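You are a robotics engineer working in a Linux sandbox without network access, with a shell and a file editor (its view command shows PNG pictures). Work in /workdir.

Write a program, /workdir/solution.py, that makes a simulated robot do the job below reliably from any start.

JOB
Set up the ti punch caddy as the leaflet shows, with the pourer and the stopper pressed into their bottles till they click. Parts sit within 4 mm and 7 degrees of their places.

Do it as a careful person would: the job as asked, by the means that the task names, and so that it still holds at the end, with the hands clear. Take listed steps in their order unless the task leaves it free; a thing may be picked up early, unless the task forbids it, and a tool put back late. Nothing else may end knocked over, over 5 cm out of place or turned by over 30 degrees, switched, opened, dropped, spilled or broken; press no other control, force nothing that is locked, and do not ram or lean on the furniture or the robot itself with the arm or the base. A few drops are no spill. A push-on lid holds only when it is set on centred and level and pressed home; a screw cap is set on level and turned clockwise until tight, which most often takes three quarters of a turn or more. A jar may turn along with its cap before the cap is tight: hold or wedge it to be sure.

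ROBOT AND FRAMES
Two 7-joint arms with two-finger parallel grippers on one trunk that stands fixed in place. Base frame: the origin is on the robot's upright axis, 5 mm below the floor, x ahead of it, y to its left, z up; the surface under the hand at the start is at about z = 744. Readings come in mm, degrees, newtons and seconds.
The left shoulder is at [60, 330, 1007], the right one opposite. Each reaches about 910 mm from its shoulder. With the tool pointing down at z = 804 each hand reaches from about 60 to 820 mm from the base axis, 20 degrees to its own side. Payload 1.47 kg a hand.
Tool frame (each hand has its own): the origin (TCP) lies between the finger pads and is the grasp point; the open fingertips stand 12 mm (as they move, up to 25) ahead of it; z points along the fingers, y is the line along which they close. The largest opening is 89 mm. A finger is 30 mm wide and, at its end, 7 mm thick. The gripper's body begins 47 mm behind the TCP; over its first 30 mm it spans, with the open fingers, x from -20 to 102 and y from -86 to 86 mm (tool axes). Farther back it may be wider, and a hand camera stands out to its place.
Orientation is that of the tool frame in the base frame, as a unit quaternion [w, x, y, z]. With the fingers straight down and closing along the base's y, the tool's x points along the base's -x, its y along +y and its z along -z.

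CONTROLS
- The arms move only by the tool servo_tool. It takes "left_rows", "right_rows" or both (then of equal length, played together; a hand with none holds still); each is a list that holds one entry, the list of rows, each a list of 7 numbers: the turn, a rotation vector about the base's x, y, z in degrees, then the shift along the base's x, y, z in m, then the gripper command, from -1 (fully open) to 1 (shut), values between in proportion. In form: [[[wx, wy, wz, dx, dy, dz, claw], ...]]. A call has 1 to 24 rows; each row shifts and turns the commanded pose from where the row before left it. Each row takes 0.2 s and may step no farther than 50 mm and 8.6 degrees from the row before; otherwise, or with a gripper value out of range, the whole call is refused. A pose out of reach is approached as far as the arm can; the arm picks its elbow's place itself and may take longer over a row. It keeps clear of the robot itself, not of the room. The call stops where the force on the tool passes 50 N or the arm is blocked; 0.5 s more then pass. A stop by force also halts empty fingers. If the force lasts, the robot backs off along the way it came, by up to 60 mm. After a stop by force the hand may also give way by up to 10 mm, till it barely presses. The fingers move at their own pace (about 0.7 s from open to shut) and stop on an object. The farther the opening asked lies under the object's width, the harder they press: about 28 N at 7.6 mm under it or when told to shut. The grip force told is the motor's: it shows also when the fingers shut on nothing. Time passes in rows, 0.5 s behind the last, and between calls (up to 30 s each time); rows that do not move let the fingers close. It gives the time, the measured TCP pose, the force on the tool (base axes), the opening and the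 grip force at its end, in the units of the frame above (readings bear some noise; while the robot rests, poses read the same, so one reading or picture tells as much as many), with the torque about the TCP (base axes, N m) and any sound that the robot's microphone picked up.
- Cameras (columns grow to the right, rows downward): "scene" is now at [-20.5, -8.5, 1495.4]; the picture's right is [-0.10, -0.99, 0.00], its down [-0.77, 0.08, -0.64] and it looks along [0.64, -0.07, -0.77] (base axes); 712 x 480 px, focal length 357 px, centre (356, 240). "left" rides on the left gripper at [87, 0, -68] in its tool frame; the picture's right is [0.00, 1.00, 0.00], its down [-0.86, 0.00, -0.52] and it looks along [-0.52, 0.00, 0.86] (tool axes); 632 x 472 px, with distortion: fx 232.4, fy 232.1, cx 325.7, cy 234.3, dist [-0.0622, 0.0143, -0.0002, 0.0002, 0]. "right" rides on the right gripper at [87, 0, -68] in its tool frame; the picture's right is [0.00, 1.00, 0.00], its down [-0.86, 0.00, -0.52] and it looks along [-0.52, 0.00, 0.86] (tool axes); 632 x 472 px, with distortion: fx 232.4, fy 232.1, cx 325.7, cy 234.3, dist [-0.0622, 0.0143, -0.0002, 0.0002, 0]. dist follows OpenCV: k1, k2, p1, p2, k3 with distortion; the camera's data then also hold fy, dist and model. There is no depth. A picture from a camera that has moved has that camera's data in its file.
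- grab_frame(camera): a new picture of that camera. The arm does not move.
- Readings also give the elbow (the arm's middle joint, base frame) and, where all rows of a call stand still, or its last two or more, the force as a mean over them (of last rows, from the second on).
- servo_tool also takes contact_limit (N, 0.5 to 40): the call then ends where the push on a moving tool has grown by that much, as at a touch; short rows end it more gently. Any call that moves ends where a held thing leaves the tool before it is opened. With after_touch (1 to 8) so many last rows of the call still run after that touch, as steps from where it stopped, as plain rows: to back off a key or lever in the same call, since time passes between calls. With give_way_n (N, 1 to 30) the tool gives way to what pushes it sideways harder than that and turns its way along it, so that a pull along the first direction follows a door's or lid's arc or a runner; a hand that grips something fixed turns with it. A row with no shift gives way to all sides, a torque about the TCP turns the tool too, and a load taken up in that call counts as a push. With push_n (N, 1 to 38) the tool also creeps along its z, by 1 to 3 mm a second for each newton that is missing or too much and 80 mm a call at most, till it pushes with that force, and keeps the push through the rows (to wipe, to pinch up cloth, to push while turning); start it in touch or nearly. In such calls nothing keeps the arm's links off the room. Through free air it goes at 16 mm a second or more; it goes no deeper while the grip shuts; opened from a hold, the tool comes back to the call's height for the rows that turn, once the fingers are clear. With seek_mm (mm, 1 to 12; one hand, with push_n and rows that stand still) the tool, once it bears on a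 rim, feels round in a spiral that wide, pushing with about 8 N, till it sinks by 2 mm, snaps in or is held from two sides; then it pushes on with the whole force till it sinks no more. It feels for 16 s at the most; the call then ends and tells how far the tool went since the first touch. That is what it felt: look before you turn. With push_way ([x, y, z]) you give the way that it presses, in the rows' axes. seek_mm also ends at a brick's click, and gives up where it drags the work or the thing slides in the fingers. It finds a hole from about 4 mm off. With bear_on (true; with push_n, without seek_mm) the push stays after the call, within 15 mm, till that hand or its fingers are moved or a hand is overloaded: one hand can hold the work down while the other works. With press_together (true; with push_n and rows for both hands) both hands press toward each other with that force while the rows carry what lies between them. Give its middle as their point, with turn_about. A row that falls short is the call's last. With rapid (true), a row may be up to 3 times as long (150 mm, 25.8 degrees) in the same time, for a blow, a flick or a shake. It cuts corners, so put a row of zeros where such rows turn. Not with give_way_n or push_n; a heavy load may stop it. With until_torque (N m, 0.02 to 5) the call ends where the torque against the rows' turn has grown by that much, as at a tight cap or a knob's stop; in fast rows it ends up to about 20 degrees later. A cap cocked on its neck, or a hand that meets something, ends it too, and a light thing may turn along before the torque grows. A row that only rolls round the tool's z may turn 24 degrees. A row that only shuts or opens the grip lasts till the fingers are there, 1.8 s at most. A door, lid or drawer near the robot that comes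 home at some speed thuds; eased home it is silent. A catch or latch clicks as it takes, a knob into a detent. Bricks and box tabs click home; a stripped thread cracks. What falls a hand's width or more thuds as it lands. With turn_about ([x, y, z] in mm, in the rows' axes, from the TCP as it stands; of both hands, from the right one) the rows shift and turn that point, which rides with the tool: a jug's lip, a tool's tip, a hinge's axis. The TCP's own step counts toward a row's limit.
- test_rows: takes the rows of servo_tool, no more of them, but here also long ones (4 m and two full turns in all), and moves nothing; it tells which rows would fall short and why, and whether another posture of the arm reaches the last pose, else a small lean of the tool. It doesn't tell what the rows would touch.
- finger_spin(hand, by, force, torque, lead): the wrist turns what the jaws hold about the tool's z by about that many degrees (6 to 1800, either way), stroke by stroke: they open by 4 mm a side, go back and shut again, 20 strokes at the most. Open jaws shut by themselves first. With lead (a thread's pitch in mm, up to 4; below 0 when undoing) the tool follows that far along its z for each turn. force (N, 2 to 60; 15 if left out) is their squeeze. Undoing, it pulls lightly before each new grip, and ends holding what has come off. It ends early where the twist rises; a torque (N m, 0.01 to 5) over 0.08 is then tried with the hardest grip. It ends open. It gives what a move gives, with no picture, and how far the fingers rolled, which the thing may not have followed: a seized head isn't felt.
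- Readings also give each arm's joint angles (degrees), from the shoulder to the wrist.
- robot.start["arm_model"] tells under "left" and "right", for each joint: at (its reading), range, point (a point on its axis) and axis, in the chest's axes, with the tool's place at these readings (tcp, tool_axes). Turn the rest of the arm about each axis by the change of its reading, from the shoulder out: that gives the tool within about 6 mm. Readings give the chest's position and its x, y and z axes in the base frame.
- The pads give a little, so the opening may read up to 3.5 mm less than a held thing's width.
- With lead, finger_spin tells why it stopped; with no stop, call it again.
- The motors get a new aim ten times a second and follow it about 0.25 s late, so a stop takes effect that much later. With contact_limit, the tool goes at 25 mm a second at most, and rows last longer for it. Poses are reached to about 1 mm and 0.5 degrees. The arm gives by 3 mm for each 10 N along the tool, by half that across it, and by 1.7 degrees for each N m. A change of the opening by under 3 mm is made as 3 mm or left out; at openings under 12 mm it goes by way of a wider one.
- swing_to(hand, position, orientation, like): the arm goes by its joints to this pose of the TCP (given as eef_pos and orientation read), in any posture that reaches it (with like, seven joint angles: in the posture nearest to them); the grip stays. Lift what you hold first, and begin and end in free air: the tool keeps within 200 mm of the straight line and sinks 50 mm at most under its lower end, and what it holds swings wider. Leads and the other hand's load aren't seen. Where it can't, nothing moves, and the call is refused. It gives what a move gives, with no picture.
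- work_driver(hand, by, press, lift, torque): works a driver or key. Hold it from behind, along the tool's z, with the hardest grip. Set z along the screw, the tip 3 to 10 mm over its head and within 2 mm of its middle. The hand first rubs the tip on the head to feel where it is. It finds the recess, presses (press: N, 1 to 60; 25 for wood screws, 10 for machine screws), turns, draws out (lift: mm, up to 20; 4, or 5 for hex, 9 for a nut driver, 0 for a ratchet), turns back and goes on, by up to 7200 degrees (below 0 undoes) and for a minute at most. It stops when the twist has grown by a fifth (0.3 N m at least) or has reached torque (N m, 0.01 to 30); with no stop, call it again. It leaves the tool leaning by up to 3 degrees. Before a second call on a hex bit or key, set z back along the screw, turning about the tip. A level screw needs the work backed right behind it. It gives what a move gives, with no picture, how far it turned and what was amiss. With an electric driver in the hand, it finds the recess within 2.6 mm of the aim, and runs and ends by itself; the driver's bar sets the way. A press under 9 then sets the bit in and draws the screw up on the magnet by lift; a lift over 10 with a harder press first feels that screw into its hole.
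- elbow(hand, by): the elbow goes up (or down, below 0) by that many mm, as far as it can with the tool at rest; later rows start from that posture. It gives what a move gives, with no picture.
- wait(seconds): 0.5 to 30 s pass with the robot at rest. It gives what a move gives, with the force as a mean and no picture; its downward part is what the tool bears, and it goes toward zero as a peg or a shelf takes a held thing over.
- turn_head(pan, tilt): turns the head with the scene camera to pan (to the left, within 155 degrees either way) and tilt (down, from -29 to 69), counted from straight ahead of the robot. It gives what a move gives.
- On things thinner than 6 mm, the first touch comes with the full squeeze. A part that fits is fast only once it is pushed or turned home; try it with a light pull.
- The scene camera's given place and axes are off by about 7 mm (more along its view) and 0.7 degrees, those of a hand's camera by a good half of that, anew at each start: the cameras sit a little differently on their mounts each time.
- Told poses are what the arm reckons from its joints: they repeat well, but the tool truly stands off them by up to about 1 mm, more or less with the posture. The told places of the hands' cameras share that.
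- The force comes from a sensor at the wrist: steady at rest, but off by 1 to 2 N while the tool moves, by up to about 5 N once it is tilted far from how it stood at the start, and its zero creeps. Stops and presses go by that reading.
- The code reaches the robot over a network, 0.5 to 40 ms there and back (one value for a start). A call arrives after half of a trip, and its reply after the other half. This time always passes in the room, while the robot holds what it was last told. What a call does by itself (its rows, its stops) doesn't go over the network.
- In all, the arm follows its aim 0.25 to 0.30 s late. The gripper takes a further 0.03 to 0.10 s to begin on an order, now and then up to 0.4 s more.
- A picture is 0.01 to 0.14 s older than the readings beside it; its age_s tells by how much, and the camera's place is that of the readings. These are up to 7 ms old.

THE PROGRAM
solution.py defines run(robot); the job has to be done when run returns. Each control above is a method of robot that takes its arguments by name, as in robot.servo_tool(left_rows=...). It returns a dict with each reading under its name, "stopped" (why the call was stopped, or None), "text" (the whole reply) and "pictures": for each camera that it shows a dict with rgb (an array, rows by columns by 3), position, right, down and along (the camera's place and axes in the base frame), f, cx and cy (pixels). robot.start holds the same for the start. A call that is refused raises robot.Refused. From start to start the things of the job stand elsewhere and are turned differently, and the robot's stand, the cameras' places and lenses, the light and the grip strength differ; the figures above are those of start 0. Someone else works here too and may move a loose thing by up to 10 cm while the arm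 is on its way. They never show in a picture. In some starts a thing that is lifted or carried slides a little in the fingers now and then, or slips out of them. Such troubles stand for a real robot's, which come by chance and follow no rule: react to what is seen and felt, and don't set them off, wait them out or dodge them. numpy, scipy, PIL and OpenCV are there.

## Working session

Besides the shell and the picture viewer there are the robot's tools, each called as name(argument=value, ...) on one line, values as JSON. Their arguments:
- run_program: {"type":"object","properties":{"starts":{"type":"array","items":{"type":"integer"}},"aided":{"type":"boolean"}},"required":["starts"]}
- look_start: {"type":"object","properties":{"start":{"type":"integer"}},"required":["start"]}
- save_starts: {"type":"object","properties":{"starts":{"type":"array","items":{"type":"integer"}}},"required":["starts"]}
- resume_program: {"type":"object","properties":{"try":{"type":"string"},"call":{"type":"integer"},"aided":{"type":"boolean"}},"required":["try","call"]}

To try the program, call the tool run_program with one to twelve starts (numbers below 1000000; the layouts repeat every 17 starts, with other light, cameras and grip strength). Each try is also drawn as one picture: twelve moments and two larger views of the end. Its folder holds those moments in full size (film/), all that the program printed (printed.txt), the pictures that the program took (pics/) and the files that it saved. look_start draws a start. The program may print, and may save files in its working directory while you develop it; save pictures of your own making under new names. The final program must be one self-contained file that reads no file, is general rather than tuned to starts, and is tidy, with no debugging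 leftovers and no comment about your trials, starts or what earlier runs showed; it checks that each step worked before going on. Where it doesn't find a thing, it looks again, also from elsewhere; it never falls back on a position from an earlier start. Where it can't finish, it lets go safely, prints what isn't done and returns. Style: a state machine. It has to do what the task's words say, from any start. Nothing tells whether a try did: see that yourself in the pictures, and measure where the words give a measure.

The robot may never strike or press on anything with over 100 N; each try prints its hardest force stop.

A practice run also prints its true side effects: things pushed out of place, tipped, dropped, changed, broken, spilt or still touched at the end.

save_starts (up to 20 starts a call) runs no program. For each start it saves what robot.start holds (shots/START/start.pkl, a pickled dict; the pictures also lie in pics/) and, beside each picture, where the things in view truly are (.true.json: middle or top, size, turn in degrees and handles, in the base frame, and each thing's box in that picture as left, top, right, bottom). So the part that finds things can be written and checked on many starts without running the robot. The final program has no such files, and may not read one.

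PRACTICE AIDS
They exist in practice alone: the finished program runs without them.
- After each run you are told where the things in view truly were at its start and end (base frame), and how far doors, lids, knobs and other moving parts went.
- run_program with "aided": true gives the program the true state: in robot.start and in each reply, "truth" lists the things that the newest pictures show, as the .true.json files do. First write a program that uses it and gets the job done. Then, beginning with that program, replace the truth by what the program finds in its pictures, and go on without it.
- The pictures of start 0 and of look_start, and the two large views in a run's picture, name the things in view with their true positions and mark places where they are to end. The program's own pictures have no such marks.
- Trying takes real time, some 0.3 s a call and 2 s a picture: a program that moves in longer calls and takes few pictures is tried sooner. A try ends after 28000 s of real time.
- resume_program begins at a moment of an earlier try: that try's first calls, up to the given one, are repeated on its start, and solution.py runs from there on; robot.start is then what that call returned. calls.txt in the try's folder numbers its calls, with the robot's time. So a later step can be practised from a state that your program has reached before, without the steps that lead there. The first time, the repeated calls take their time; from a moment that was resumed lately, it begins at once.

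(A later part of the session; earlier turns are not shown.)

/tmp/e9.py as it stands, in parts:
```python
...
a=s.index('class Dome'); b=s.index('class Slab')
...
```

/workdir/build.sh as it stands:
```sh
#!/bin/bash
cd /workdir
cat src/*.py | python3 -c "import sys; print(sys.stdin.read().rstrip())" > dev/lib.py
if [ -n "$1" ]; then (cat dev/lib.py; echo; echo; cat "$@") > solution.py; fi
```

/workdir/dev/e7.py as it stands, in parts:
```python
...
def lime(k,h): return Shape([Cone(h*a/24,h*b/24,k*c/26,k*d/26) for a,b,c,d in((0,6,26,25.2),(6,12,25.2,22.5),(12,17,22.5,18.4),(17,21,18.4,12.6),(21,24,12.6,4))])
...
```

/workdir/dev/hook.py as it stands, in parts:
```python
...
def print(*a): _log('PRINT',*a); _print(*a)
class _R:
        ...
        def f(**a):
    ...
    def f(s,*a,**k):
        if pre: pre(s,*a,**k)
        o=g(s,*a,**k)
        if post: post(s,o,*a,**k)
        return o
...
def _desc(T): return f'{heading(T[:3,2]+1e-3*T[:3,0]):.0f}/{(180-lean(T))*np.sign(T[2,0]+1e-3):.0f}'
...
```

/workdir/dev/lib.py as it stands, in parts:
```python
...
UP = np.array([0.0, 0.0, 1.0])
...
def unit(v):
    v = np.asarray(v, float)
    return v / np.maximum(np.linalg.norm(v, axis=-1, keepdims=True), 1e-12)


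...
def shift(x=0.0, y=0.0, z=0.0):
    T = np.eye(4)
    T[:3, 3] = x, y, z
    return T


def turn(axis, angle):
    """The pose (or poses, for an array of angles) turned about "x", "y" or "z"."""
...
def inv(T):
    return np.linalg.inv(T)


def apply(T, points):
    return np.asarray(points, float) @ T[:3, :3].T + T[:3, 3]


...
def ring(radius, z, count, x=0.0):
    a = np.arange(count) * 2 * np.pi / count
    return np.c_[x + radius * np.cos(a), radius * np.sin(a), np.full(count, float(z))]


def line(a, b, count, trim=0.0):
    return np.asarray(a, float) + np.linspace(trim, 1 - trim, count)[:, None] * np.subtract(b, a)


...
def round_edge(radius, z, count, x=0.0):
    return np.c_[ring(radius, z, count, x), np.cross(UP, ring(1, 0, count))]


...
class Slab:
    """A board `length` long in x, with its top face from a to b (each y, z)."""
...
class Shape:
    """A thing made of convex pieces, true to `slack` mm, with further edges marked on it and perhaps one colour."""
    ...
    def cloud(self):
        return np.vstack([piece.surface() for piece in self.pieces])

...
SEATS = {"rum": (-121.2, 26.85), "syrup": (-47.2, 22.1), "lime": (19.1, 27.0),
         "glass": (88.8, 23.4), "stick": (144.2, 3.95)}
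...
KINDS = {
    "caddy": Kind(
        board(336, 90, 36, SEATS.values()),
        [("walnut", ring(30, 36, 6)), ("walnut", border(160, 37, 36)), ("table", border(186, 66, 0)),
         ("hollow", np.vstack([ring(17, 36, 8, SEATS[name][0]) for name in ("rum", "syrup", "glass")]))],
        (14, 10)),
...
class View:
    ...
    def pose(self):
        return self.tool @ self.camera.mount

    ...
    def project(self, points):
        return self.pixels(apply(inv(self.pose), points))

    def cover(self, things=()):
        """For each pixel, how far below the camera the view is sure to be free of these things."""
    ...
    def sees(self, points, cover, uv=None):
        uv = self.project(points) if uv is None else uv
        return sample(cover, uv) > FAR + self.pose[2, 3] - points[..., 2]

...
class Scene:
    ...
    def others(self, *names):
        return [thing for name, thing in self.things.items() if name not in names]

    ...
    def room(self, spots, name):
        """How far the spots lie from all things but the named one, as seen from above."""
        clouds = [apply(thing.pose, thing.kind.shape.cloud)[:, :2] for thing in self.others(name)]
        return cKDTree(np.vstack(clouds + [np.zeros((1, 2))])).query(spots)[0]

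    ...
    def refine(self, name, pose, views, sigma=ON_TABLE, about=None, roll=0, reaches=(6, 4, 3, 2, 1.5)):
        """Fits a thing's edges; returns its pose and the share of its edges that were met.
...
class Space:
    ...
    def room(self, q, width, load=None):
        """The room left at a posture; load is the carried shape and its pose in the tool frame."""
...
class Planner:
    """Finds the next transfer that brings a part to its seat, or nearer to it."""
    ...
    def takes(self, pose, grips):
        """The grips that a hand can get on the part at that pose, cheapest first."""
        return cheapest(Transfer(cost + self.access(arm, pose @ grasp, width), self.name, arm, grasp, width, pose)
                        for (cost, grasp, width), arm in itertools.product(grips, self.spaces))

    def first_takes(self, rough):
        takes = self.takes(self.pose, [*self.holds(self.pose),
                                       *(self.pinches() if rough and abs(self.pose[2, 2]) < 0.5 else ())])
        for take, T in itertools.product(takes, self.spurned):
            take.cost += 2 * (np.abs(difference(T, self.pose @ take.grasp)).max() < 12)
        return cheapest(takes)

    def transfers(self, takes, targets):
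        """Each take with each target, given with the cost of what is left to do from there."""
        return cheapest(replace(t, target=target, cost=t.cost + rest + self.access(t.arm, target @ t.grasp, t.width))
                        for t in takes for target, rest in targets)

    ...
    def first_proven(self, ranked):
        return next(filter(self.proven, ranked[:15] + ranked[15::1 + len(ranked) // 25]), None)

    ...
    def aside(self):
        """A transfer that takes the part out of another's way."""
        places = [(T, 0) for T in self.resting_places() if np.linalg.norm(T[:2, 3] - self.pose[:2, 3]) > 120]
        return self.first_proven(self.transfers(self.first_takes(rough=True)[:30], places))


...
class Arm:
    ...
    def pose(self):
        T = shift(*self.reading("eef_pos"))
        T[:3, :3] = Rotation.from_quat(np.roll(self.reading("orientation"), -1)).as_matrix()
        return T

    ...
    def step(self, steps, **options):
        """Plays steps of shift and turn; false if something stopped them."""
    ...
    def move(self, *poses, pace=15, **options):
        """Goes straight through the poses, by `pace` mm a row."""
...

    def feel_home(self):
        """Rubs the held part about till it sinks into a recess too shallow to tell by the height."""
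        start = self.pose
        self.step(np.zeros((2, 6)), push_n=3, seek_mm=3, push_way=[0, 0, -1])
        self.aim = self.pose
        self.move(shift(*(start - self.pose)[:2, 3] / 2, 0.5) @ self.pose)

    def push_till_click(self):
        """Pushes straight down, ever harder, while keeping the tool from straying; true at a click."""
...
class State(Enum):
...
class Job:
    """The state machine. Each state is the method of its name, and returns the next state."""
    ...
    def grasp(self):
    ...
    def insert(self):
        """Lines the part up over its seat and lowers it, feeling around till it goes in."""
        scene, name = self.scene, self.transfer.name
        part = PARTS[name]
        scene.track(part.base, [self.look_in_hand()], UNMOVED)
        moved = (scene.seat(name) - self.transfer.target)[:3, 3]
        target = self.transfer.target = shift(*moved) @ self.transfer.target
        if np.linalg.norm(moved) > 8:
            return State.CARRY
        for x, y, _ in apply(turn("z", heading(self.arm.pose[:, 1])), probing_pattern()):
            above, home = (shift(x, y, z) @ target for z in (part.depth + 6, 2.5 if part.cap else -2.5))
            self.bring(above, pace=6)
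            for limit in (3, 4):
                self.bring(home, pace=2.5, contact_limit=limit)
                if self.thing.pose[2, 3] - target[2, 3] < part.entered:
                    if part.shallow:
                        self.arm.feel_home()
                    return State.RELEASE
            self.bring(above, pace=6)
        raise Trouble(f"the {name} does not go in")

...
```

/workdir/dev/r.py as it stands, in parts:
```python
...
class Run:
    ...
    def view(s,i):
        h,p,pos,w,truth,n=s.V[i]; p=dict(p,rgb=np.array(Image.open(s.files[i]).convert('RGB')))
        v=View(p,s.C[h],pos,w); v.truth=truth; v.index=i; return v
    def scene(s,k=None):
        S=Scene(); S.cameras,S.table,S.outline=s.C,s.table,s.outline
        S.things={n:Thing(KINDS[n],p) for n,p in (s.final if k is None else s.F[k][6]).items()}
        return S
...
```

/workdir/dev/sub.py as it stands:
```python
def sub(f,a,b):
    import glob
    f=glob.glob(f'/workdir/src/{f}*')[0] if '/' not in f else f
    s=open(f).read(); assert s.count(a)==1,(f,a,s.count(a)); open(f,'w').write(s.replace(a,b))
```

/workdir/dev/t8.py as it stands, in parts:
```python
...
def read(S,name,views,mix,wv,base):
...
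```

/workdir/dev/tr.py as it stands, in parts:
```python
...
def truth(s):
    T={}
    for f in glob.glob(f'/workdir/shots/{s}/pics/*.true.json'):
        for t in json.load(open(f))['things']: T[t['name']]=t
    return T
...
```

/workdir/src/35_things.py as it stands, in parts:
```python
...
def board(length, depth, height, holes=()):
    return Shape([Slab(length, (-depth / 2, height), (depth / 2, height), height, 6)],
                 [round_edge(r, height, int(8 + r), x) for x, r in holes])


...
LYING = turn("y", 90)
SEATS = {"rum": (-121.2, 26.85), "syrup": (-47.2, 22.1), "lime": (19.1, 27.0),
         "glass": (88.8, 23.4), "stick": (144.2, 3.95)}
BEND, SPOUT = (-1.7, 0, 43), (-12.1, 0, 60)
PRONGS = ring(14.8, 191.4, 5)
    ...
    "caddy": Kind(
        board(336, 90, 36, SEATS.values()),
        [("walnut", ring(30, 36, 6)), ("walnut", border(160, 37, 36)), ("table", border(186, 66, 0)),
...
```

View /tmp/a.png

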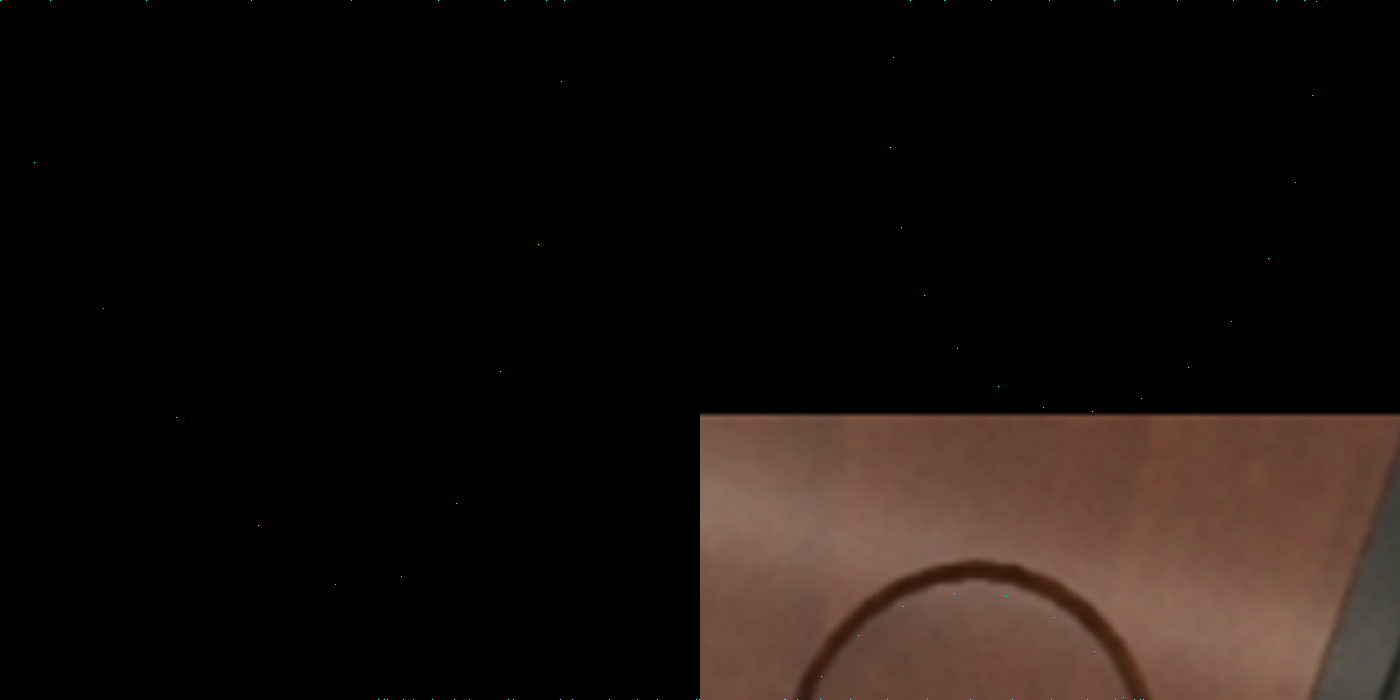

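```bash
cd /workdir/dev; cat > c4.py <<'EOF'
from r import *
ims=[]
for tag in ('041_start350','041_start349','041_start374','041_start377','036_start106'):
    R=Run(tag); S=R.scene(); P=[f for f in R.F if f[0]=='caddy'][1][5][0]
    best=max(range(10),key=lambda i:R.view(i).sees(apply(P,line(np.array([-160,0,36.]),np.array([160,0,36.]),20)),R.view(i).cover()).mean()*3+unit(R.view(i).pose[:3,3]-P[:3,3])[2])
    v=R.view(best); xs=np.arange(-175,175,.25); ys=np.arange(-35,35,.4)
    G=np.stack([*np.meshgrid(xs,ys),np.full((len(ys),len(xs)),36.)],-1); uv=v.project(apply(P,G.reshape(-1,3))).reshape(len(ys),len(xs),2).astype(np.float32)
    im=cv2.remap(v.image,uv[...,0],uv[...,1],cv2.INTER_CUBIC); im=np.clip(im*1.5,0,255).astype(np.uint8)
    for x,r in [*SEATS.values(),(0,168)]:
        for p in ring(r,0,12,x): cv2.circle(im,(int(round((p[0]+175)*4)),int(round((p[1]+35)*2.5))),1,(0,255,255))
    ims.append(im); print(apply(inv(P),v.pose[:3,3]))
Image.fromarray(np.vstack(ims)).save('/tmp/a.png')
EOF
python3 c4.py
```

```text
[  79.77 -176.42  477.12]
[264.81 -48.23 479.28]
[ -20.74 -172.02  471.29]
[ -34.51 -182.66  467.21]
[  -7.74 -236.64  489.62]
```

View /tmp/a.png

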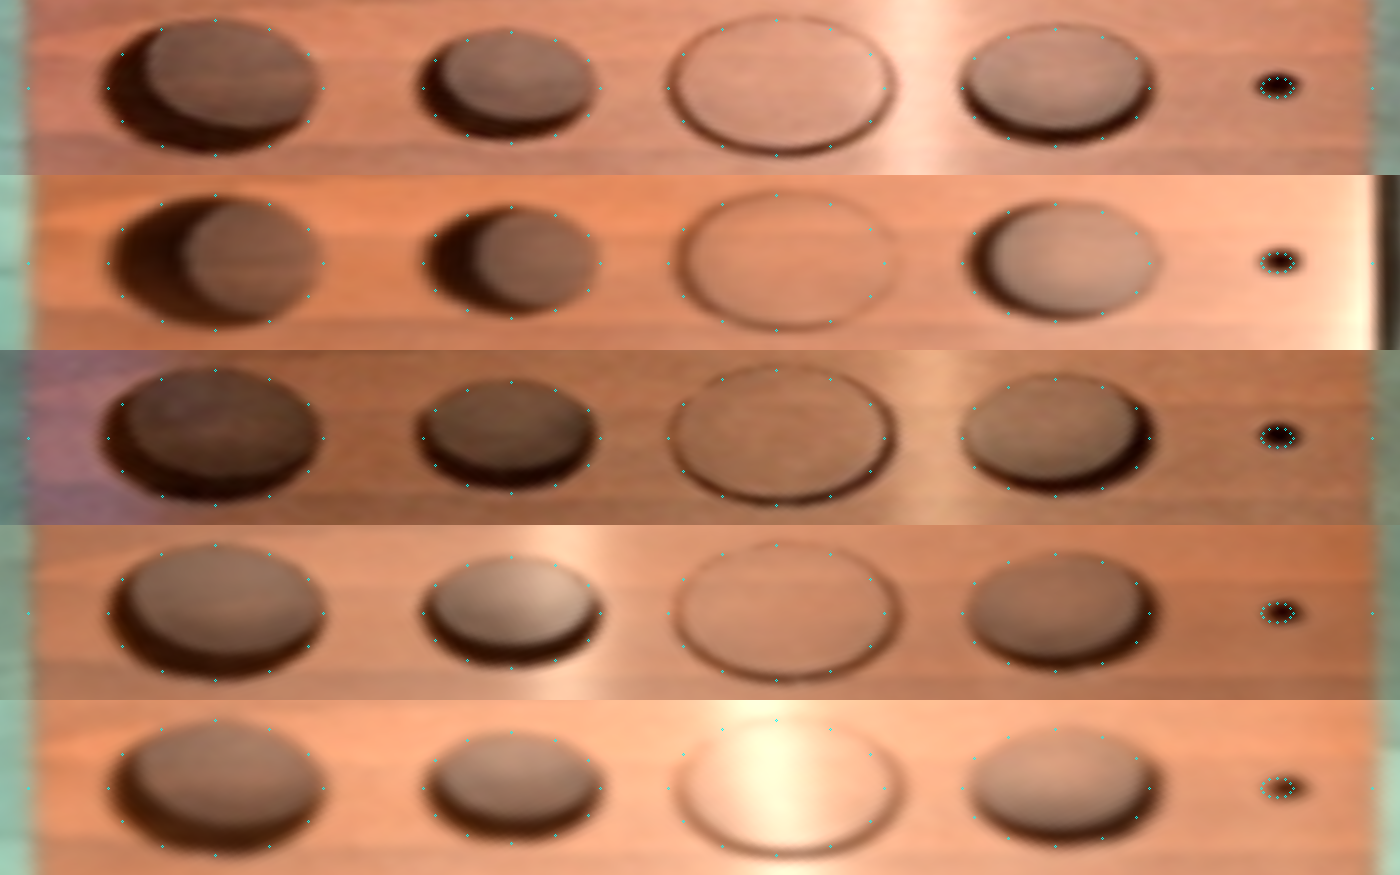

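```bash
cd /workdir/dev; cat > c5.py <<'EOF'
from r import *
import lib
np.set_printoptions(precision=2,suppress=True,linewidth=200)
X=dict(rum=-121.9,syrup=-47.8,lime=20.9,glass=89.4,stick=145.0)
def shape(z,dr,new=True,h=36,lr=0):
    return Shape([Slab(336,(-45,h),(45,h),h,6)],[round_edge(r+dr+lr*(n=='lime'),z,int(8+r),X[n] if new else x) for n,(x,r) in SEATS.items()])
VAR={'old':shape(36,0,False),'36':shape(36,0),'37':shape(37,.3),'38':shape(38,0),'38+.4':shape(38,.4),'38+.8':shape(38,.8),'38+.4h37':shape(38,.4,h=37),'38+.4h38':shape(38,.4,h=38)}
def f(d):
    R=Run(d.split('/')[-1]); out=[]
    for k,(name,p0,vi,a,kw,res,things) in enumerate(R.F):
        if name!='caddy' or len(vi)!=1 or not a or R.F[k-1][0] not in X: continue
        v=R.view(vi[0]); t=v.truth.get('punch caddy')
        if not t: continue
        S=R.scene(k); row=[]
        for sh in VAR.values():
            KINDS['caddy'].shape=sh
            P,met=S.refine('caddy',p0,[v],*a)
            e=apply(P,19*UP)-t['centre']; row.append([met,*apply(turn('z',-t['yaw']),e)])
        out.append(row)
    return out
if __name__=='__main__':
    from multiprocessing import Pool
    O=np.array(sum(Pool(2).map(f,[d for d in sorted(glob.glob('/workdir/runs/0[34][136]_start*')) if os.path.exists(d+'/log.pkl') and '031' not in d],1),[]))
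    print(len(O))
    for i,n in enumerate(VAR): print(n,O[:,i].mean(0),O[:,i].std(0))
EOF
sed -i '1a import os' c5.py; python3 c5.py
```

```text
114
old [ 0.84 -0.14  0.04 -0.14] [0.16 1.05 0.83 0.67]
36 [ 0.82 -0.24  0.05 -0.14] [0.15 1.08 0.83 0.66]
37 [ 0.81 -0.27  0.08 -0.17] [0.15 1.22 0.83 0.68]
38 [ 0.8  -0.38  0.08 -0.19] [0.16 1.3  0.86 0.67]
38+.4 [ 0.8  -0.37  0.07 -0.19] [0.15 1.27 0.86 0.67]
38+.8 [ 0.81 -0.43  0.05 -0.16] [0.15 1.11 0.82 0.67]
38+.4h37 [ 0.82 -0.27  0.13 -0.23] [0.15 1.35 0.77 0.68]
38+.4h38 [ 0.83 -0.15  0.17 -0.29] [0.15 1.44 0.72 0.69]
```

```bash
cd /workdir/dev; cat > c4.py <<'EOF'
from r import *
ims=[]; X=dict(rum=-121.9,syrup=-47.8,lime=20.9,glass=89.4,stick=145.0); C=[]
for tag in ('041_start350','041_start349','041_start374','041_start377','036_start106','042_start377','042_start102','041_start67'):
    R=Run(tag)
    for k,f in enumerate(R.F):
        if f[0]=='caddy' and len(f[2])==1:
            P=f[5][0]; v=R.view(f[2][0]); S=R.scene(k)
            C.append((v.sees(apply(P,np.vstack([ring(27,36,12,x) for x in (-48,21,21,89)])),v.cover(S.others('caddy'))).mean(),tag,f[2][0],P))
seen=set()
for s,tag,i,P in sorted(C,key=lambda c:-c[0]):
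    if tag in seen or len(seen)>2: continue
    seen.add(tag); v=Run(tag).view(i); xs=np.arange(-175,175,.25); ys=np.arange(-35,35,.25)
    G=np.stack([*np.meshgrid(xs,ys),np.full((len(ys),len(xs)),36.)],-1); uv=v.project(apply(P,G.reshape(-1,3))).reshape(len(ys),len(xs),2).astype(np.float32)
    im=cv2.remap(v.image,uv[...,0],uv[...,1],cv2.INTER_CUBIC); im=np.clip(im*1.5,0,255).astype(np.uint8)
    for x,r in [*((X[n],SEATS[n][1]) for n in X),(0,168)]:
        for p in ring(r,0,12,x): cv2.circle(im,(int(round((p[0]+175)*4)),int(round((p[1]+35)*4))),1,(0,255,255))
    ims.append(im); print(s,apply(inv(P),v.pose[:3,3]))
Image.fromarray(np.vstack(ims)).save('/tmp/a.png')
EOF
python3 c4.py
```

```text
1.0 [-115.52   35.87  335.31]
0.9375 [-119.1    -8.19  347.31]
0.8333333333333334 [ 40.35 103.39 139.81]
```

View /tmp/a.png

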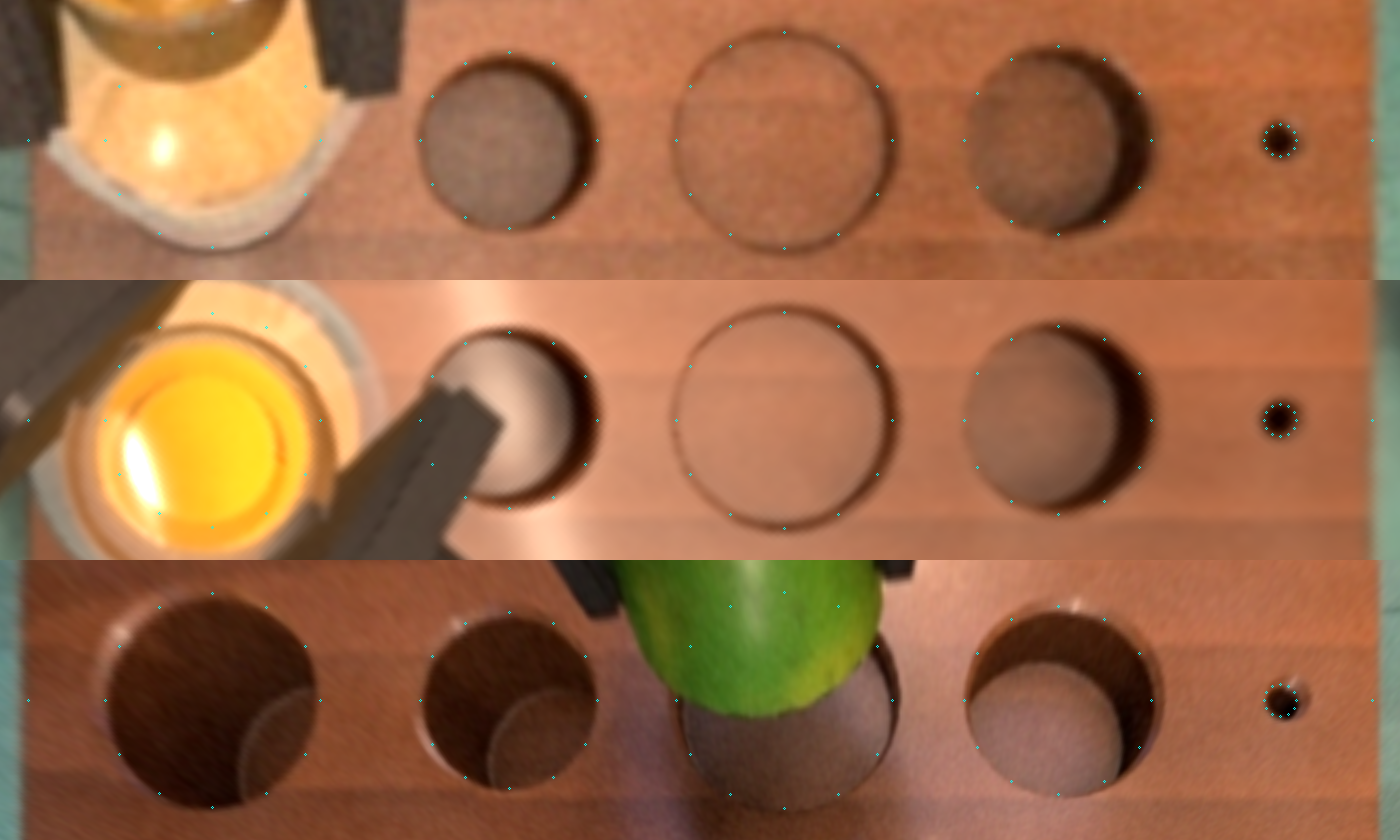

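```bash
cd /workdir/dev; python3 - <<'EOF'
s=open('c5.py').read()
i=s.index('def shape'); j=s.index('def f(d)')
s=s[:i]+'''def shape(z=36,dr=0,lime=None,new=True):
    E=[round_edge(r+dr,z,int(8+r),X[n] if new else x) for n,(x,r) in SEATS.items() if n!='lime']
    return Shape([Slab(336,(-45,36),(45,36),36,6)],E+([round_edge(lime[0],lime[1],35,lime[2])] if lime else []))
VAR={'old':shape(lime=(27,36,19.1),new=False),'old-nolime':shape(new=False),'nolime':shape(),'lime38':shape(lime=(27.2,38,20.9)),'lime38b':shape(lime=(27.6,38,20.9)),'35.5':shape(35.5),'35':shape(35),'r+.3':shape(36,.3)}
'''+s[j:]
s=s.replace("O[:,i].std(0))","O[:,i].std(0),np.median(np.abs(O[:,i]),0))")
open('c5.py','w').write(s)
EOF
python3 c5.py
```

```text
114
old [ 0.84 -0.14  0.04 -0.14] [0.16 1.05 0.83 0.67] [0.87 0.53 0.52 0.47]
old-nolime [ 0.86 -0.14  0.06 -0.13] [0.16 0.99 0.83 0.66] [0.9  0.55 0.58 0.46]
nolime [ 0.86 -0.25  0.03 -0.14] [0.16 1.   0.85 0.66] [0.9  0.53 0.6  0.41]
lime38 [ 0.82 -0.28  0.03 -0.14] [0.16 1.12 0.84 0.66] [0.86 0.6  0.59 0.39]
lime38b [ 0.83 -0.23  0.05 -0.14] [0.16 1.08 0.84 0.66] [0.87 0.58 0.59 0.39]
35.5 [ 0.88 -0.23  0.03 -0.13] [0.15 0.99 0.85 0.66] [0.91 0.53 0.6  0.41]
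35 [ 0.88 -0.18  0.03 -0.12] [0.16 0.98 0.85 0.66] [0.91 0.57 0.58 0.38]
r+.3 [ 0.87 -0.29  0.05 -0.14] [0.16 1.05 0.84 0.66] [0.91 0.53 0.56 0.43]
```

```bash
cd /workdir; cat > /tmp/e.py <<'EOF'
from sub import sub
sub('35','''SEATS = {"rum": (-121.2, 26.85), "syrup": (-47.2, 22.1), "lime": (19.1, 27.0),
         "glass": (88.8, 23.4), "stick": (144.2, 3.95)}
''','''SEATS = {"rum": -121.9, "syrup": -47.8, "lime": 20.9, "glass": 89.4, "stick": 145}      # along the caddy
BORES = {"rum": 26.85, "syrup": 22.1, "glass": 23.4, "stick": 3.95}                     # radii of the deep seats
''')
sub('35','board(336, 90, 36, SEATS.values())','board(336, 90, 36, [(SEATS[name], radius) for name, radius in BORES.items()])')
sub('35','round_edge(r, height, int(8 + r), x)','round_edge(r, height - 0.5, int(8 + r), x)')
import re
s=open('src/35_things.py').read(); s=re.sub(r'(SEATS\[[^]]*\])\[0\]',r'\1',s); open('src/35_things.py','w').write(s)
sub('70','''    def feel_home(self):
        """Rubs the held part about till it sinks into a recess too shallow to tell by the height."""
        start = self.pose
        self.step(np.zeros((2, 6)), push_n=3, seek_mm=3, push_way=[0, 0, -1])
        self.aim = self.pose
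        self.move(shift(*(start - self.pose)[:2, 3] / 2, 0.5) @ self.pose)

''','')
sub('80','''                    if part.shallow:
                        self.arm.feel_home()
''','')
EOF
PYTHONPATH=dev python3 /tmp/e.py; grep -n SEATS src/*.py | cut -c1-120; for s in 042_start102 042_start377; do awk '/plan lime/{s=$0; sub(/.* w 51 /,"",s); sub(/\] \[.*/,"]",s); gsub(/ +/," ",s); printf "\n%s", s} /fit .* lime/&&!g{e=$0; sub(/.*TRUE-err/,"",e); sub(/yaw.*tilt/,"t",e); gsub(/ +/," ",e)} /GRASP/{g=1; printf " E%s", e} /PLAN/{g=0} g==1&&/servo . \[0. 0. 0.\]/{s=$0; sub(/.* w /,"",s); printf " | %s", s} /LIFT/{g=2} /PRINT (lift|carry|lay|insert|grasp)/{printf " XX %s", $4}' runs/$s/log.txt; done | cut -c1-150
```

```text
src/35_things.py:78:SEATS = {"rum": -121.9, "syrup": -47.8, "lime": 20.9, "glass": 89.4, "stick": 145}      # along the 
src/35_things.py:91:        board(336, 90, 36, [(SEATS[name], radius) for name, radius in BORES.items()]),
src/35_things.py:93:         ("hollow", np.vstack([ring(17, 36, 8, SEATS[name]) for name in ("rum", "syrup", "glass")]))
src/35_things.py:178:    "rum": Part("caddy", shift(SEATS["rum"], 0, 14), 24, 10, 360, 24.6, neck_holds(158, 12),
src/35_things.py:183:    "syrup": Part("caddy", shift(SEATS["syrup"], 0, 18), 20, 9, 360, 22.2, neck_holds(116, 9),
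src/35_things.py:188:    "lime": Part("caddy", shift(SEATS["lime"], 0, 33), 5, 9, 0, 51,
src/35_things.py:190:    "glass": Part("caddy", shift(SEATS["glass"], 0, 24), 14, 7, 0, 56,
src/35_things.py:192:    "stick": Part("caddy", shift(SEATS["stick"], 0, 7), 31, 15, 72, 7,
 E [ 1.3 -0.1 -0.1] t 0/0 | 47.9 g 4  | 47.2 g 10  E [ 1.3 -0.1 -0.1] t 0/0 | 46.1 g 0  | 44.3 g 2  | 43.6 g 10  E [ 1.3 -0.1 -0.1] t 0/0 | 46.8 g 2  
```

```bash
cd /workdir; cat > dev/limelog.sh <<'EOF'
for s in "$@"; do awk '/REACH lime/{g=0; printf "\n"} /fit .* lime/&&!g{e=$0; sub(/.*TRUE-err/,"",e); sub(/yaw.*tilt/,"t",e); gsub(/ +/," ",e)} /GRASP lime/{g=1; printf "E%s", e} g==1&&/servo . \[0. 0. 0.\]/{s=$0; sub(/.*, [-0-9.]*, [-0-9.]*\] f/,"",s); z=$0; sub(/\] f.*/,"",z); sub(/.*, /,"",z); sub(/.*, /,"",s); printf "|z%s f%s", z, s} /LIFT/{g=2} /PRINT (lift|carry|lay|insert|grasp)/{printf " XX %s", $4}' runs/$s/log.txt; done | cut -c1-170
EOF
bash dev/limelog.sh 042_start102 042_start377
```

```text
E [ 1.3 -0.1 -0.1] t 0/0|z777.0 f1.3] w 47.9 g 4 |z776.9 f0.5] w 47.2 g 10 
E [1.5 1.9 0.9] t 0/0|z811.3 f2.6] w 46.1 g 0 |z811.4 f3.1] w 44.3 g 2 |z811.4 f3.2] w 43.6 g 10 
E [ 0.4 0. -0. ] t 0/0|z776.4 f0.2] w 46.8 g 2 |z776.4 f0.3] w 45.7 g 8 
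E [1.6 1.9 1.1] t 0/0|z811.2 f2.9] w 46.1 g 1 |z811.4 f4.3] w 43.9 g 4 |z811.4 f3.8] w 43.6 g 9  XX lift:
E [-1.1 0.6 0.3] t 0/0|z814.0 f7.5] w 46.4 g 1 |z814.1 f9.0] w 43.9 g 3 |z814.0 f7.7] w 43.2 g 8 
E [ 0.6 -0.3 -0. ] t 0/0|z776.7 f0.5] w 47.2 g 2 |z776.7 f0.5] w 46.4 g 9 
E [-0.7 0.3 0.5] t 0/0|z814.0 f3.1] w 46.1 g 1 |z814.2 f3.5] w 45.4 g 7 
E [ 0.7 0. -0. ] t 0/0|z776.5 f0.4] w 47.9 g 4 |z776.5 f0.3] w 47.2 g 12 
E [-1.4 0.2 0.4] t 0/0 XX grasp:|z1109.7 f0.5] w 88.9 g 0 
E [-0.7 0. 0.3] t 0/0|z813.7 f7.6] w 46.4 g 1 |z814.1 f7.4] w 45.7 g 6 
E [ 0.6 -0.2 -0. ] t 0/0|z776.4 f1.0] w 46.4 g 2 |z776.4 f0.6] w 45.7 g 8 
E [-1.5 1.8 -1.9] t 0/7|z810.8 f4.5] w 47.9 g 4 |z810.9 f4.5] w 47.2 g 11 
E [ 0.7 -0.1 -0. ] t 0/0|z777.1 f0.5] w 46.4 g 0 |z777.1 f0.4] w 45.4 g 6  XX carry:
E [ 0.2 0.5 -0. ] t 0/0|z776.5 f0.5] w 46.4 g 1 |z776.5 f0.3] w 45.7 g 6 
E [-1.4 0.3 0.3] t 0/0|z813.8 f3.8] w 46.4 g 1 |z814.0 f3.6] w 45.4 g 7 
E [0.5 0.7 0.1] t 0/0|z776.6 f0.3] w 47.5 g 4 stopped in row 2 (left hand): the held thing left the tool; the commanded pose is now the measured one|z776.6 f0.3] w 46.4 g
E [-0.9 2.1 0.5] t 0/6|z811.3 f1.6] w 47.5 g 4 |z811.5 f0.3] w 46.4 g 9 
E [ 0.5 -0.4 -0. ] t 0/0|z776.8 f0.6] w 47.5 g 4 |z776.8 f0.0] w 46.8 g 11 
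E [-0.9 0.4 0.4] t 0/0|z813.9 f2.7] w 46.4 g 1 |z814.2 f3.4] w 45.7 g 6 
E [ 0.2 0.4 -0.1] t 0/0|z776.7 f0.2] w 47.9 g 4 |z776.7 f-0.2] w 46.8 g 11 
E [-1.7 1.1 -2. ] t 0/6|z810.9 f2.6] w 48.2 g 6  XX lift:
E [-1. 1.3 0.7] t 0/6|z810.7 f4.2] w 47.9 g 5 |z810.8 f4.8] w 47.2 g 13 
E [ 0.2 0.7 -0.1] t 0/0|z776.4 f0.7] w 46.8 g 1 |z776.4 f0.4] w 45.7 g 6  XX carry:
E [0.2 0.7 0. ] t 0/0|z776.7 f0.2] w 47.2 g 4 |z776.7 f0.2] w 46.4 g 10 
E [-1.1 0.7 0.4] t 0/0|z814.1 f2.7] w 46.4 g 1 |z814.2 f3.3] w 45.4 g 6 
E [-0.2 0.7 0. ] t 0/0|z776.5 f0.0] w 47.9 g 6 
E [-0.4 -0.4 0.6] t 0/0|z813.9 f3.0] w 46.4 g 0 |z814.1 f3.1] w 44.6 g 6 
E [ 0.1 -0.2 -0. ] t 0/0|z776.2 f0.2] w 46.8 g 1 |z776.4 f0.7] w 45.7 g 7 
E [ 0.7 0.9 -0.7] t 0/0|z773.8 f1.0] w 48.0 g 4 |z774.0 f1.0] w 46.8 g 12 
E [ 1. -0.2 0.1] t 0/0|z807.2 f0.3] w 46.0 g 0 |z807.2 f0.4] w 44.4 g 3 |z807.2 f0.3] w 43.2 g 11 
E [-0.3 0.3 -0.6] t 0/0|z774.1 f0.6] w 46.8 g 2 |z774.1 f0.3] w 46.0 g 10 
E [ 0.5 -0.3 -0. ] t 0/0|z806.8 f0.1] w 46.8 g 2 |z807.0 f1.5] w 46.0 g 10 
E [ 0.4 -0.8 -0.8] t 0/0|z773.9 f0.7] w 48.0 g 4 |z773.9 f0.4] w 46.8 g 12 
E [-0.2 0. -0.6] t 0/0|z811.6 f2.8] w 46.8 g 2 |z811.9 f3.4] w 45.6 g 9 
E [ 0.9 0.4 -0.7] t 0/0|z773.8 f0.4] w 48.4 g 5 
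E [ 0.8 -0.7 0. ] t 0/0|z807.9 f0.1] w 46.4 g 1 |z807.9 f0.2] w 45.2 g 6 
E [ 0. -0.1 -0.7] t 0/0|z773.3 f0.5] w 46.8 g 3 |z773.3 f0.4] w 46.0 g 10 
E [ 0.4 0.1 -0.5] t 0/0|z811.9 f3.6] w 46.0 g 1 |z812.1 f4.5] w 44.8 g 6 
E [ 0.5 0.5 -0.7] t 0/0|z774.3 f0.2] w 46.4 g 1 |z774.3 f0.0] w 45.6 g 6 
E [0.7 0.4 0. ] t 0/0|z811.7 f3.0] w 46.0 g 0 |z811.3 f3.9] w 44.4 g 4 |z811.4 f4.0] w 43.6 g 11 
E [ 1.4 -0.2 -0.8] t 0/0|z773.7 f0.2] w 47.6 g 4 |z773.7 f0.0] w 46.4 g 10 
E [ 1.2 0. -0.4] t 0/0|z811.7 f3.5] w 46.0 g 2 |z811.8 f4.2] w 44.8 g 6 
E [ 1. 0.4 -0.7] t 0/0|z773.6 f0.3] w 48.0 g 4 |z773.8 f0.2] w 46.8 g 12 
E [1.3 0. 0.1] t 0/0|z811.9 f2.8] w 46.0 g 0 |z811.9 f3.7] w 44.8 g 6 
E [ 0.4 -0.4 -0.8] t 0/0|z774.4 f0.1] w 47.2 g 3 |z774.4 f0.0] w 46.4 g 10 
E [ 0.6 0.4 -0.4] t 0/0|z811.9 f3.3] w 44.8 g 12  XX lift:
E [ 0. 0.3 -0.8] t 0/0|z811.7 f3.5] w 46.8 g 2 |z811.8 f3.6] w 45.6 g 7 
E [ 1.3 -0.8 -0.8] t 0/0|z773.7 f-0.1] w 46.0 g 1 |z773.7 f0.0] w 44.8 g 6 
E [-0.4 0.5 -0.7] t 0/0|z811.7 f3.1] w 46.0 g 0 |z811.5 f3.8] w 42.0 g 21  XX lay:
E [ 0.7 0.5 -0.7] t 0/0|z774.0 f0.6] w 46.8 g 0 |z774.1 f0.6] w 45.2 g 8 
E [0.7 0.3 0.1] t 0/0|z806.7 f2.9] w 46.8 g 2 |z806.9 f3.9] w 46.0 g 9 
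E [ 0.2 1. -0.8] t 0/0|z774.3 f0.6] w 48.0 g 5 
```

```bash
cd /workdir; cat > dev/behind.py <<'EOF'
# practice scenario: first put some parts behind the caddy, then do the job
_PRE=[]
_choose0,_plan0,_release0=Job.choose,Job.plan,Job.release
def _choose(s):
    if not s.visits['pre']:
        s.visits['pre']=1; x,y=s.scene.things['caddy'].pose[:2,3]
        _PRE.extend(['lime'] if abs(y-96)<9 else ['stick'] if y>0 else ['stopper','stick'] if abs(y+49)<4 else ['rum','pourer','glass'])
    if not _PRE: return _choose0(s)
    n=s.name=_PRE[0]; sc=s.scene; P=Planner(sc,s.arms,n); C=sc.things['caddy'].pose; places=[]
    if n in('stopper','rum'): s.transfer=P.aside()
    else:
        mid=apply(P.pose,KINDS[n].shape.cloud); mid=(mid.max(0)+mid.min(0))/2
        for x,y,a in itertools.product(range(-120,41,20),range(80,131,10),range(0,360,15)):
            T=shift(*apply(C,(x,y,0))[:2],0)@turn('z',a)@shift(*-mid[:2],0)@P.pose
            if sc.room(apply(T,KINDS[n].shape.cloud[::3])[:,:2],n).min()>22: places.append((T,abs(x+80)/30+abs(y-110)/20))
        places=sorted(places,key=lambda p:p[1])[:150]; takes=P.first_takes(True)
        s.transfer=P.first_proven(P.transfers(takes[::1+len(takes)//150],places))
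    if s.transfer is None: print('practice: no way',_PRE.pop(0)); return State.CHOOSE
    T=s.transfer.target@s.transfer.grasp
    print('practice',n,s.transfer.target[:3,3],_desc(T),'roll',np.degrees(np.arcsin(T[2,1])).round(),s.transfer.grasp[:3,3])
    return State.REACH
def _plan(s): return State.CHOOSE if _PRE else _plan0(s)
def _release(s):
    o=_release0(s)
    if _PRE: _PRE.pop(0); return State.CHOOSE
    return o
Job.choose,Job.plan,Job.release=_choose,_plan,_release
EOF
./build.sh dev/hook.py dev/behind.py
```

```text
(no output)
```

run_program(starts=[384,351,343,354], aided=true)

```text
start 384: the program ran to its end; ended at 919 s after 650 calls; force stops 0; side effects: none; picture: runs/043_start384/film.png
truly, at the start (base frame, mm): punch caddy middle [722.0, -49.0, 765.0], turned -83.0 degrees; small rum bottle middle [505.0, -107.0, 831.0], turned 39.0 degrees; small syrup bottle middle [791.0, -260.0, 808.0], turned 96.0 degrees; serving lime middle [687.0, -303.0, 758.0], turned -116.0 degrees; small punch glass middle [577.0, 240.0, 781.0], turned -117.0 degrees; forked swizzle stick middle [614.0, 81.0, 754.0], turned -147.0 degrees; rum pourer middle [596.0, -163.0, 758.0], turned -171.0 degrees; syrup stopper middle [829.0, -83.0, 758.0], turned -96.0 degrees; drying block middle [618.0, -63.0, 761.0], turned -83.0 degrees
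truly, at the end (base frame, mm): punch caddy middle [722.0, -49.0, 765.0], turned -83.0 degrees; small rum bottle middle [707.0, 72.0, 845.0], turned -85.0 degrees; small syrup bottle middle [717.0, -1.0, 826.0], turned -82.0 degrees; serving lime middle [725.0, -70.0, 791.0], turned -60.0 degrees; small punch glass middle [733.0, -139.0, 805.0], turned -143.0 degrees; forked swizzle stick middle [739.0, -195.0, 851.0], turned -86.0 degrees; rum pourer middle [707.0, 73.0, 952.0], turned -83.0 degrees; syrup stopper middle [717.0, -1.0, 888.0], turned -17.0 degrees
practice stopper [ 560.  -327.   756.8] -0/30 roll 0.0 [-19.8   2.2   0. ]
practice stick [773.7 132.6 749.3] -63/30 roll 0.0 [-19.   13.8  70.8]
reach: the stopper is no longer there
plan: no way found to set the lime
plan: no way found to set the lime
Not done: the lime is not set.
time 919 calls 650 pics 126 cpu 162

start 351: the program ran to its end; ended at 747 s after 551 calls; force stops 0; side effects: none; picture: runs/043_start351/film.png
truly, at the start (base frame, mm): punch caddy middle [717.0, 96.0, 748.0], turned 87.0 degrees; small rum bottle middle [483.0, 169.0, 814.0], turned -164.0 degrees; small syrup bottle middle [753.0, -214.0, 791.0], turned -58.0 degrees; serving lime middle [396.0, -238.0, 741.0], turned -105.0 degrees; small punch glass middle [605.0, 34.0, 764.0], turned -120.0 degrees; forked swizzle stick middle [625.0, -215.0, 738.0], turned 93.0 degrees; rum pourer middle [495.0, 253.0, 741.0], turned -92.0 degrees; syrup stopper middle [676.0, -189.0, 741.0], turned 168.0 degrees; drying block middle [527.0, -4.0, 744.0], turned -89.0 degrees
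truly, at the end (base frame, mm): punch caddy middle [717.0, 96.0, 748.0], turned 87.0 degrees; small rum bottle middle [710.0, -27.0, 828.0], turned 88.0 degrees; small syrup bottle middle [715.0, 48.0, 809.0], turned 85.0 degrees; serving lime middle [717.0, 117.0, 774.0], turned -17.0 degrees; small punch glass middle [720.0, 186.0, 788.0], turned -89.0 degrees; forked swizzle stick middle [723.0, 239.0, 834.0], turned -56.0 degrees; rum pourer middle [710.0, -27.0, 935.0], turned 87.0 degrees; syrup stopper middle [715.0, 48.0, 872.0], turned -168.0 degrees
practice lime [608.8 122.9 727.6] 45/0 roll 0.0 [-0.   0.  25.2]
lift: the stick has left the grip
The caddy is set up.
time 747 calls 551 pics 93 cpu 107

start 343: the program ran to its end; ended at 703 s after 468 calls; force stops 0; side effects: none; picture: runs/043_start343/film.png
truly, at the start (base frame, mm): punch caddy middle [675.0, 57.0, 749.0], turned -94.0 degrees; small rum bottle middle [705.0, 321.0, 815.0], turned 154.0 degrees; small syrup bottle middle [509.0, -134.0, 792.0], turned -99.0 degrees; serving lime middle [614.0, -256.0, 742.0], turned 93.0 degrees; small punch glass middle [522.0, 252.0, 765.0], turned 145.0 degrees; forked swizzle stick middle [407.0, 151.0, 739.0], turned 11.0 degrees; rum pourer middle [755.0, -121.0, 742.0], turned 40.0 degrees; syrup stopper middle [587.0, -61.0, 742.0], turned 77.0 degrees; drying block middle [543.0, 69.0, 745.0], turned -87.0 degrees
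truly, at the end (base frame, mm): punch caddy middle [675.0, 57.0, 749.0], turned -94.0 degrees; small rum bottle middle [683.0, 178.0, 829.0], turned -91.0 degrees; small syrup bottle middle [678.0, 105.0, 810.0], turned -96.0 degrees; serving lime middle [673.0, 36.0, 775.0], turned 127.0 degrees; small punch glass middle [667.0, -33.0, 789.0], turned 126.0 degrees; forked swizzle stick middle [665.0, -85.0, 835.0], turned 123.0 degrees; rum pourer middle [683.0, 179.0, 936.0], turned -93.0 degrees; syrup stopper middle [678.0, 105.0, 873.0], turned -169.0 degrees
practice stick [842.8  83.3 733.3] -64/15 roll 0.0 [-16.2  11.8 116.3]
grasp: the fingers met something on the way to the stick
practice stick [815.9  34.  733.3] -79/15 roll 0.0 [-16.2  11.8 168.3]
The caddy is set up.
time 703 calls 468 pics 86 cpu 140

start 354: the program ran to its end; ended at 1145 s after 808 calls; force stops 0; side effects: none; picture: runs/043_start354/film.png
truly, at the start (base frame, mm): punch caddy middle [709.0, -40.0, 749.0], turned -96.0 degrees; small rum bottle middle [816.0, -119.0, 815.0], turned 109.0 degrees; small syrup bottle middle [588.0, -250.0, 792.0], turned 175.0 degrees; serving lime middle [650.0, -431.0, 742.0], turned 10.0 degrees; small punch glass middle [555.0, 170.0, 765.0], turned -70.0 degrees; forked swizzle stick middle [635.0, -314.0, 738.0], turned -28.0 degrees; rum pourer middle [756.0, 235.0, 742.0], turned 44.0 degrees; syrup stopper middle [521.0, 9.0, 742.0], turned 17.0 degrees; drying block middle [567.0, 7.0, 745.0], turned -116.0 degrees
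truly, at the end (base frame, mm): punch caddy middle [677.0, -84.0, 749.0], turned -93.0 degrees; small rum bottle middle [685.0, 37.0, 829.0], turned -93.0 degrees; small syrup bottle middle [680.0, -36.0, 810.0], turned -92.0 degrees; serving lime middle [675.0, -104.0, 775.0], turned -32.0 degrees; small punch glass middle [672.0, -174.0, 789.0], turned -111.0 degrees; forked swizzle stick middle [668.0, -228.0, 835.0], turned -22.0 degrees; rum pourer middle [685.0, 38.0, 936.0], turned -96.0 degrees; syrup stopper middle [680.0, -36.0, 872.0], turned 151.0 degrees
practice rum [420.  200.  728.5] 56/30 roll 0.0 [  0.4   5.5 171.2]
practice pourer [810.4  36.  741.2] -14/30 roll 0.0 [16.9 10.5  3.7]
practice glass [822.2 -31.3 728.5] 15/30 roll -0.0 [-0.8  2.6 72.7]
insert: the rum does not go in
The caddy is set up.
time 1145 calls 808 pics 109 cpu 167
```

```bash
cd /workdir; grep -E "fit [0-9]+ (lime|caddy)|PRINT|\] (SURVEY|INSPECT lime|INSERT lime)" runs/043_start384/log.txt | sed -e 's/  */ /g' -e 's/TRUE-err/E/' | cut -c1-150 | tail -32
```

```text
[323 458s] fit 214 caddy [56, 57, 58] d [ 2. -0.6 -0. -0. -0. 0. ] met 0.98 ev 0.74 E [ 2.6 -0.7 -1.1] yaw 1 tilt 0/0
[323 458s] fit 215 caddy [56, 57, 58] d [ 2. -0.6 0. -0. -0. 0. ] met 0.98 ev 0.74 E [ 2.6 -0.7 -1.2] yaw 1 tilt 0/0
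[323 458s] fit 222 lime [56, 57, 58] d [0. 0. 0. 0. 0. 0.] met 0.00 ev 0.10 E [ 40.3 232.6 31.9] yaw 34 tilt 0/0
[323 458s] fit 223 lime [56, 57, 58] d [ 0.2 -1.6 -0. -0. -0. -0. ] met 1.00 ev 0.98 E [ 2.4 -0.6 -1.1] yaw -172 tilt 0/0
[390 550s] fit 273 lime [68] d [-1.4 0.3 -0. 0. -0. 0. ] met 1.00 ev 1.00 E [ 0.9 -0.3 -1.1] yaw -172 tilt 0/0
[390 550s] fit 274 lime [68] d [-1.4 0.3 -0. 0. -0. 0. ] met 1.00 ev 1.00 E [ 0.9 -0.3 -1.1] yaw -172 tilt 0/0
[397 558s] fit 275 lime [69] d [-0.1 -0.4 0. -0. 0. 0. ] met 0.89 ev 1.00 E [ 0.1 -0.5 -1.5] yaw -172 tilt 0/0
[399 561s] INSERT lime
[401 562s] fit 276 lime [70] d [ 0.4 -0.1 -0.1 0. -0. 0. ] met 0.85 ev 0.99 E [ 0.6 -0.3 -1.4] yaw -173 tilt 0/0
[401 562s] fit 277 caddy [70] d [-1.8 -0.4 0. -0. -0. -0.1] met 0.88 ev 0.47 E [ 0.8 -1.1 -1.1] yaw 0 tilt 0/0
[406 568s] INSPECT lime
[421 584s] fit 278 caddy [71, 72, 73] d [ 0.4 -0. 0.1 -0. 0. -0. ] met 0.97 ev 0.72 E [ 1.2 -1.1 -1. ] yaw 0 tilt 0/0
[421 584s] fit 279 lime [71, 72, 73] d [ 0.2 0.5 1.1 0. -0. -0. ] met 1.00 ev 0.97 E [ 1.1 -0.3 0.1] yaw -173 tilt 0/0
[439 607s] fit 284 caddy [76] d [-0.6 -0.7 -0. -0. -0. -0.1] met 0.84 ev 0.67 E [ 0.6 -1.8 -1. ] yaw 0 tilt 0/0
[486 673s] fit 322 caddy [84] d [ 0.1 0.2 -0. -0. 0. 0. ] met 0.33 ev 0.32 E [ 0.7 -1.6 -1. ] yaw 0 tilt 0/0
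[526 729s] SURVEY None
[559 772s] fit 676 caddy [97, 98, 99] d [ 1.9 1. -0.1 -0. -0. 0. ] met 0.99 ev 0.63 E [ 2.5 -0.8 -1.2] yaw 0 tilt 0/0
[559 772s] fit 677 caddy [97, 98, 99] d [ 1.9 1. -0.1 -0. -0. 0. ] met 0.99 ev 0.63 E [ 2.5 -0.8 -1.1] yaw 0 tilt 0/0
[559 772s] fit 684 lime [97, 98, 99] d [-0.3 0.4 -0. 0. -0. -0. ] met 0.78 ev 0.99 E [ 2.1 0.4 -0.1] yaw -173 tilt 0/0
[559 772s] fit 685 lime [97, 98, 99] d [-1.2 1. 0.9 0. -0. -0. ] met 0.89 ev 1.00 E [1.2 1. 0.8] yaw -173 tilt 0/0
[559 772s] PRINT plan: no way found to set the lime
[559 772s] SURVEY lime
[589 815s] fit 691 caddy [107, 108, 109] d [ 0. 0. -0.1 -0. -0. 0. ] met 0.99 ev 0.63 E [ 2.5 -0.7 -1.2] yaw 0 tilt 0/0
[589 815s] fit 692 caddy [107, 108, 109] d [ 0. 0. -0.1 -0. -0. 0. ] met 0.99 ev 0.63 E [ 2.5 -0.8 -1.2] yaw 0 tilt 0/0
[589 815s] fit 699 lime [107, 108, 109] d [-1.1 2. 2.7 0.1 -0.3 -0. ] met 0.85 ev 1.00 E [1. 1.5 1.6] yaw -23 tilt 0/0
[603 840s] PRINT plan: no way found to set the lime
[603 840s] SURVEY lime
[634 881s] fit 736 caddy [120, 121, 122] d [ 0. -0. -0.1 -0. -0. 0. ] met 0.99 ev 0.63 E [ 2.5 -0.7 -1.2] yaw 0 tilt 0/0
[634 881s] fit 737 caddy [120, 121, 122] d [ 0. -0. -0.1 -0. -0. 0. ] met 0.99 ev 0.63 E [ 2.5 -0.7 -1.2] yaw 0 tilt 0/0
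[634 881s] fit 744 lime [120, 121, 122] d [-1.4 1.6 2.3 0. -0.2 -0. ] met 0.88 ev 1.00 E [0.8 1.1 1.1] yaw -23 tilt 0/0
[650 919s] PRINT Not done: the lime is not set.
[650 919s] PRINT time 919 calls 650 pics 126 cpu 162
```

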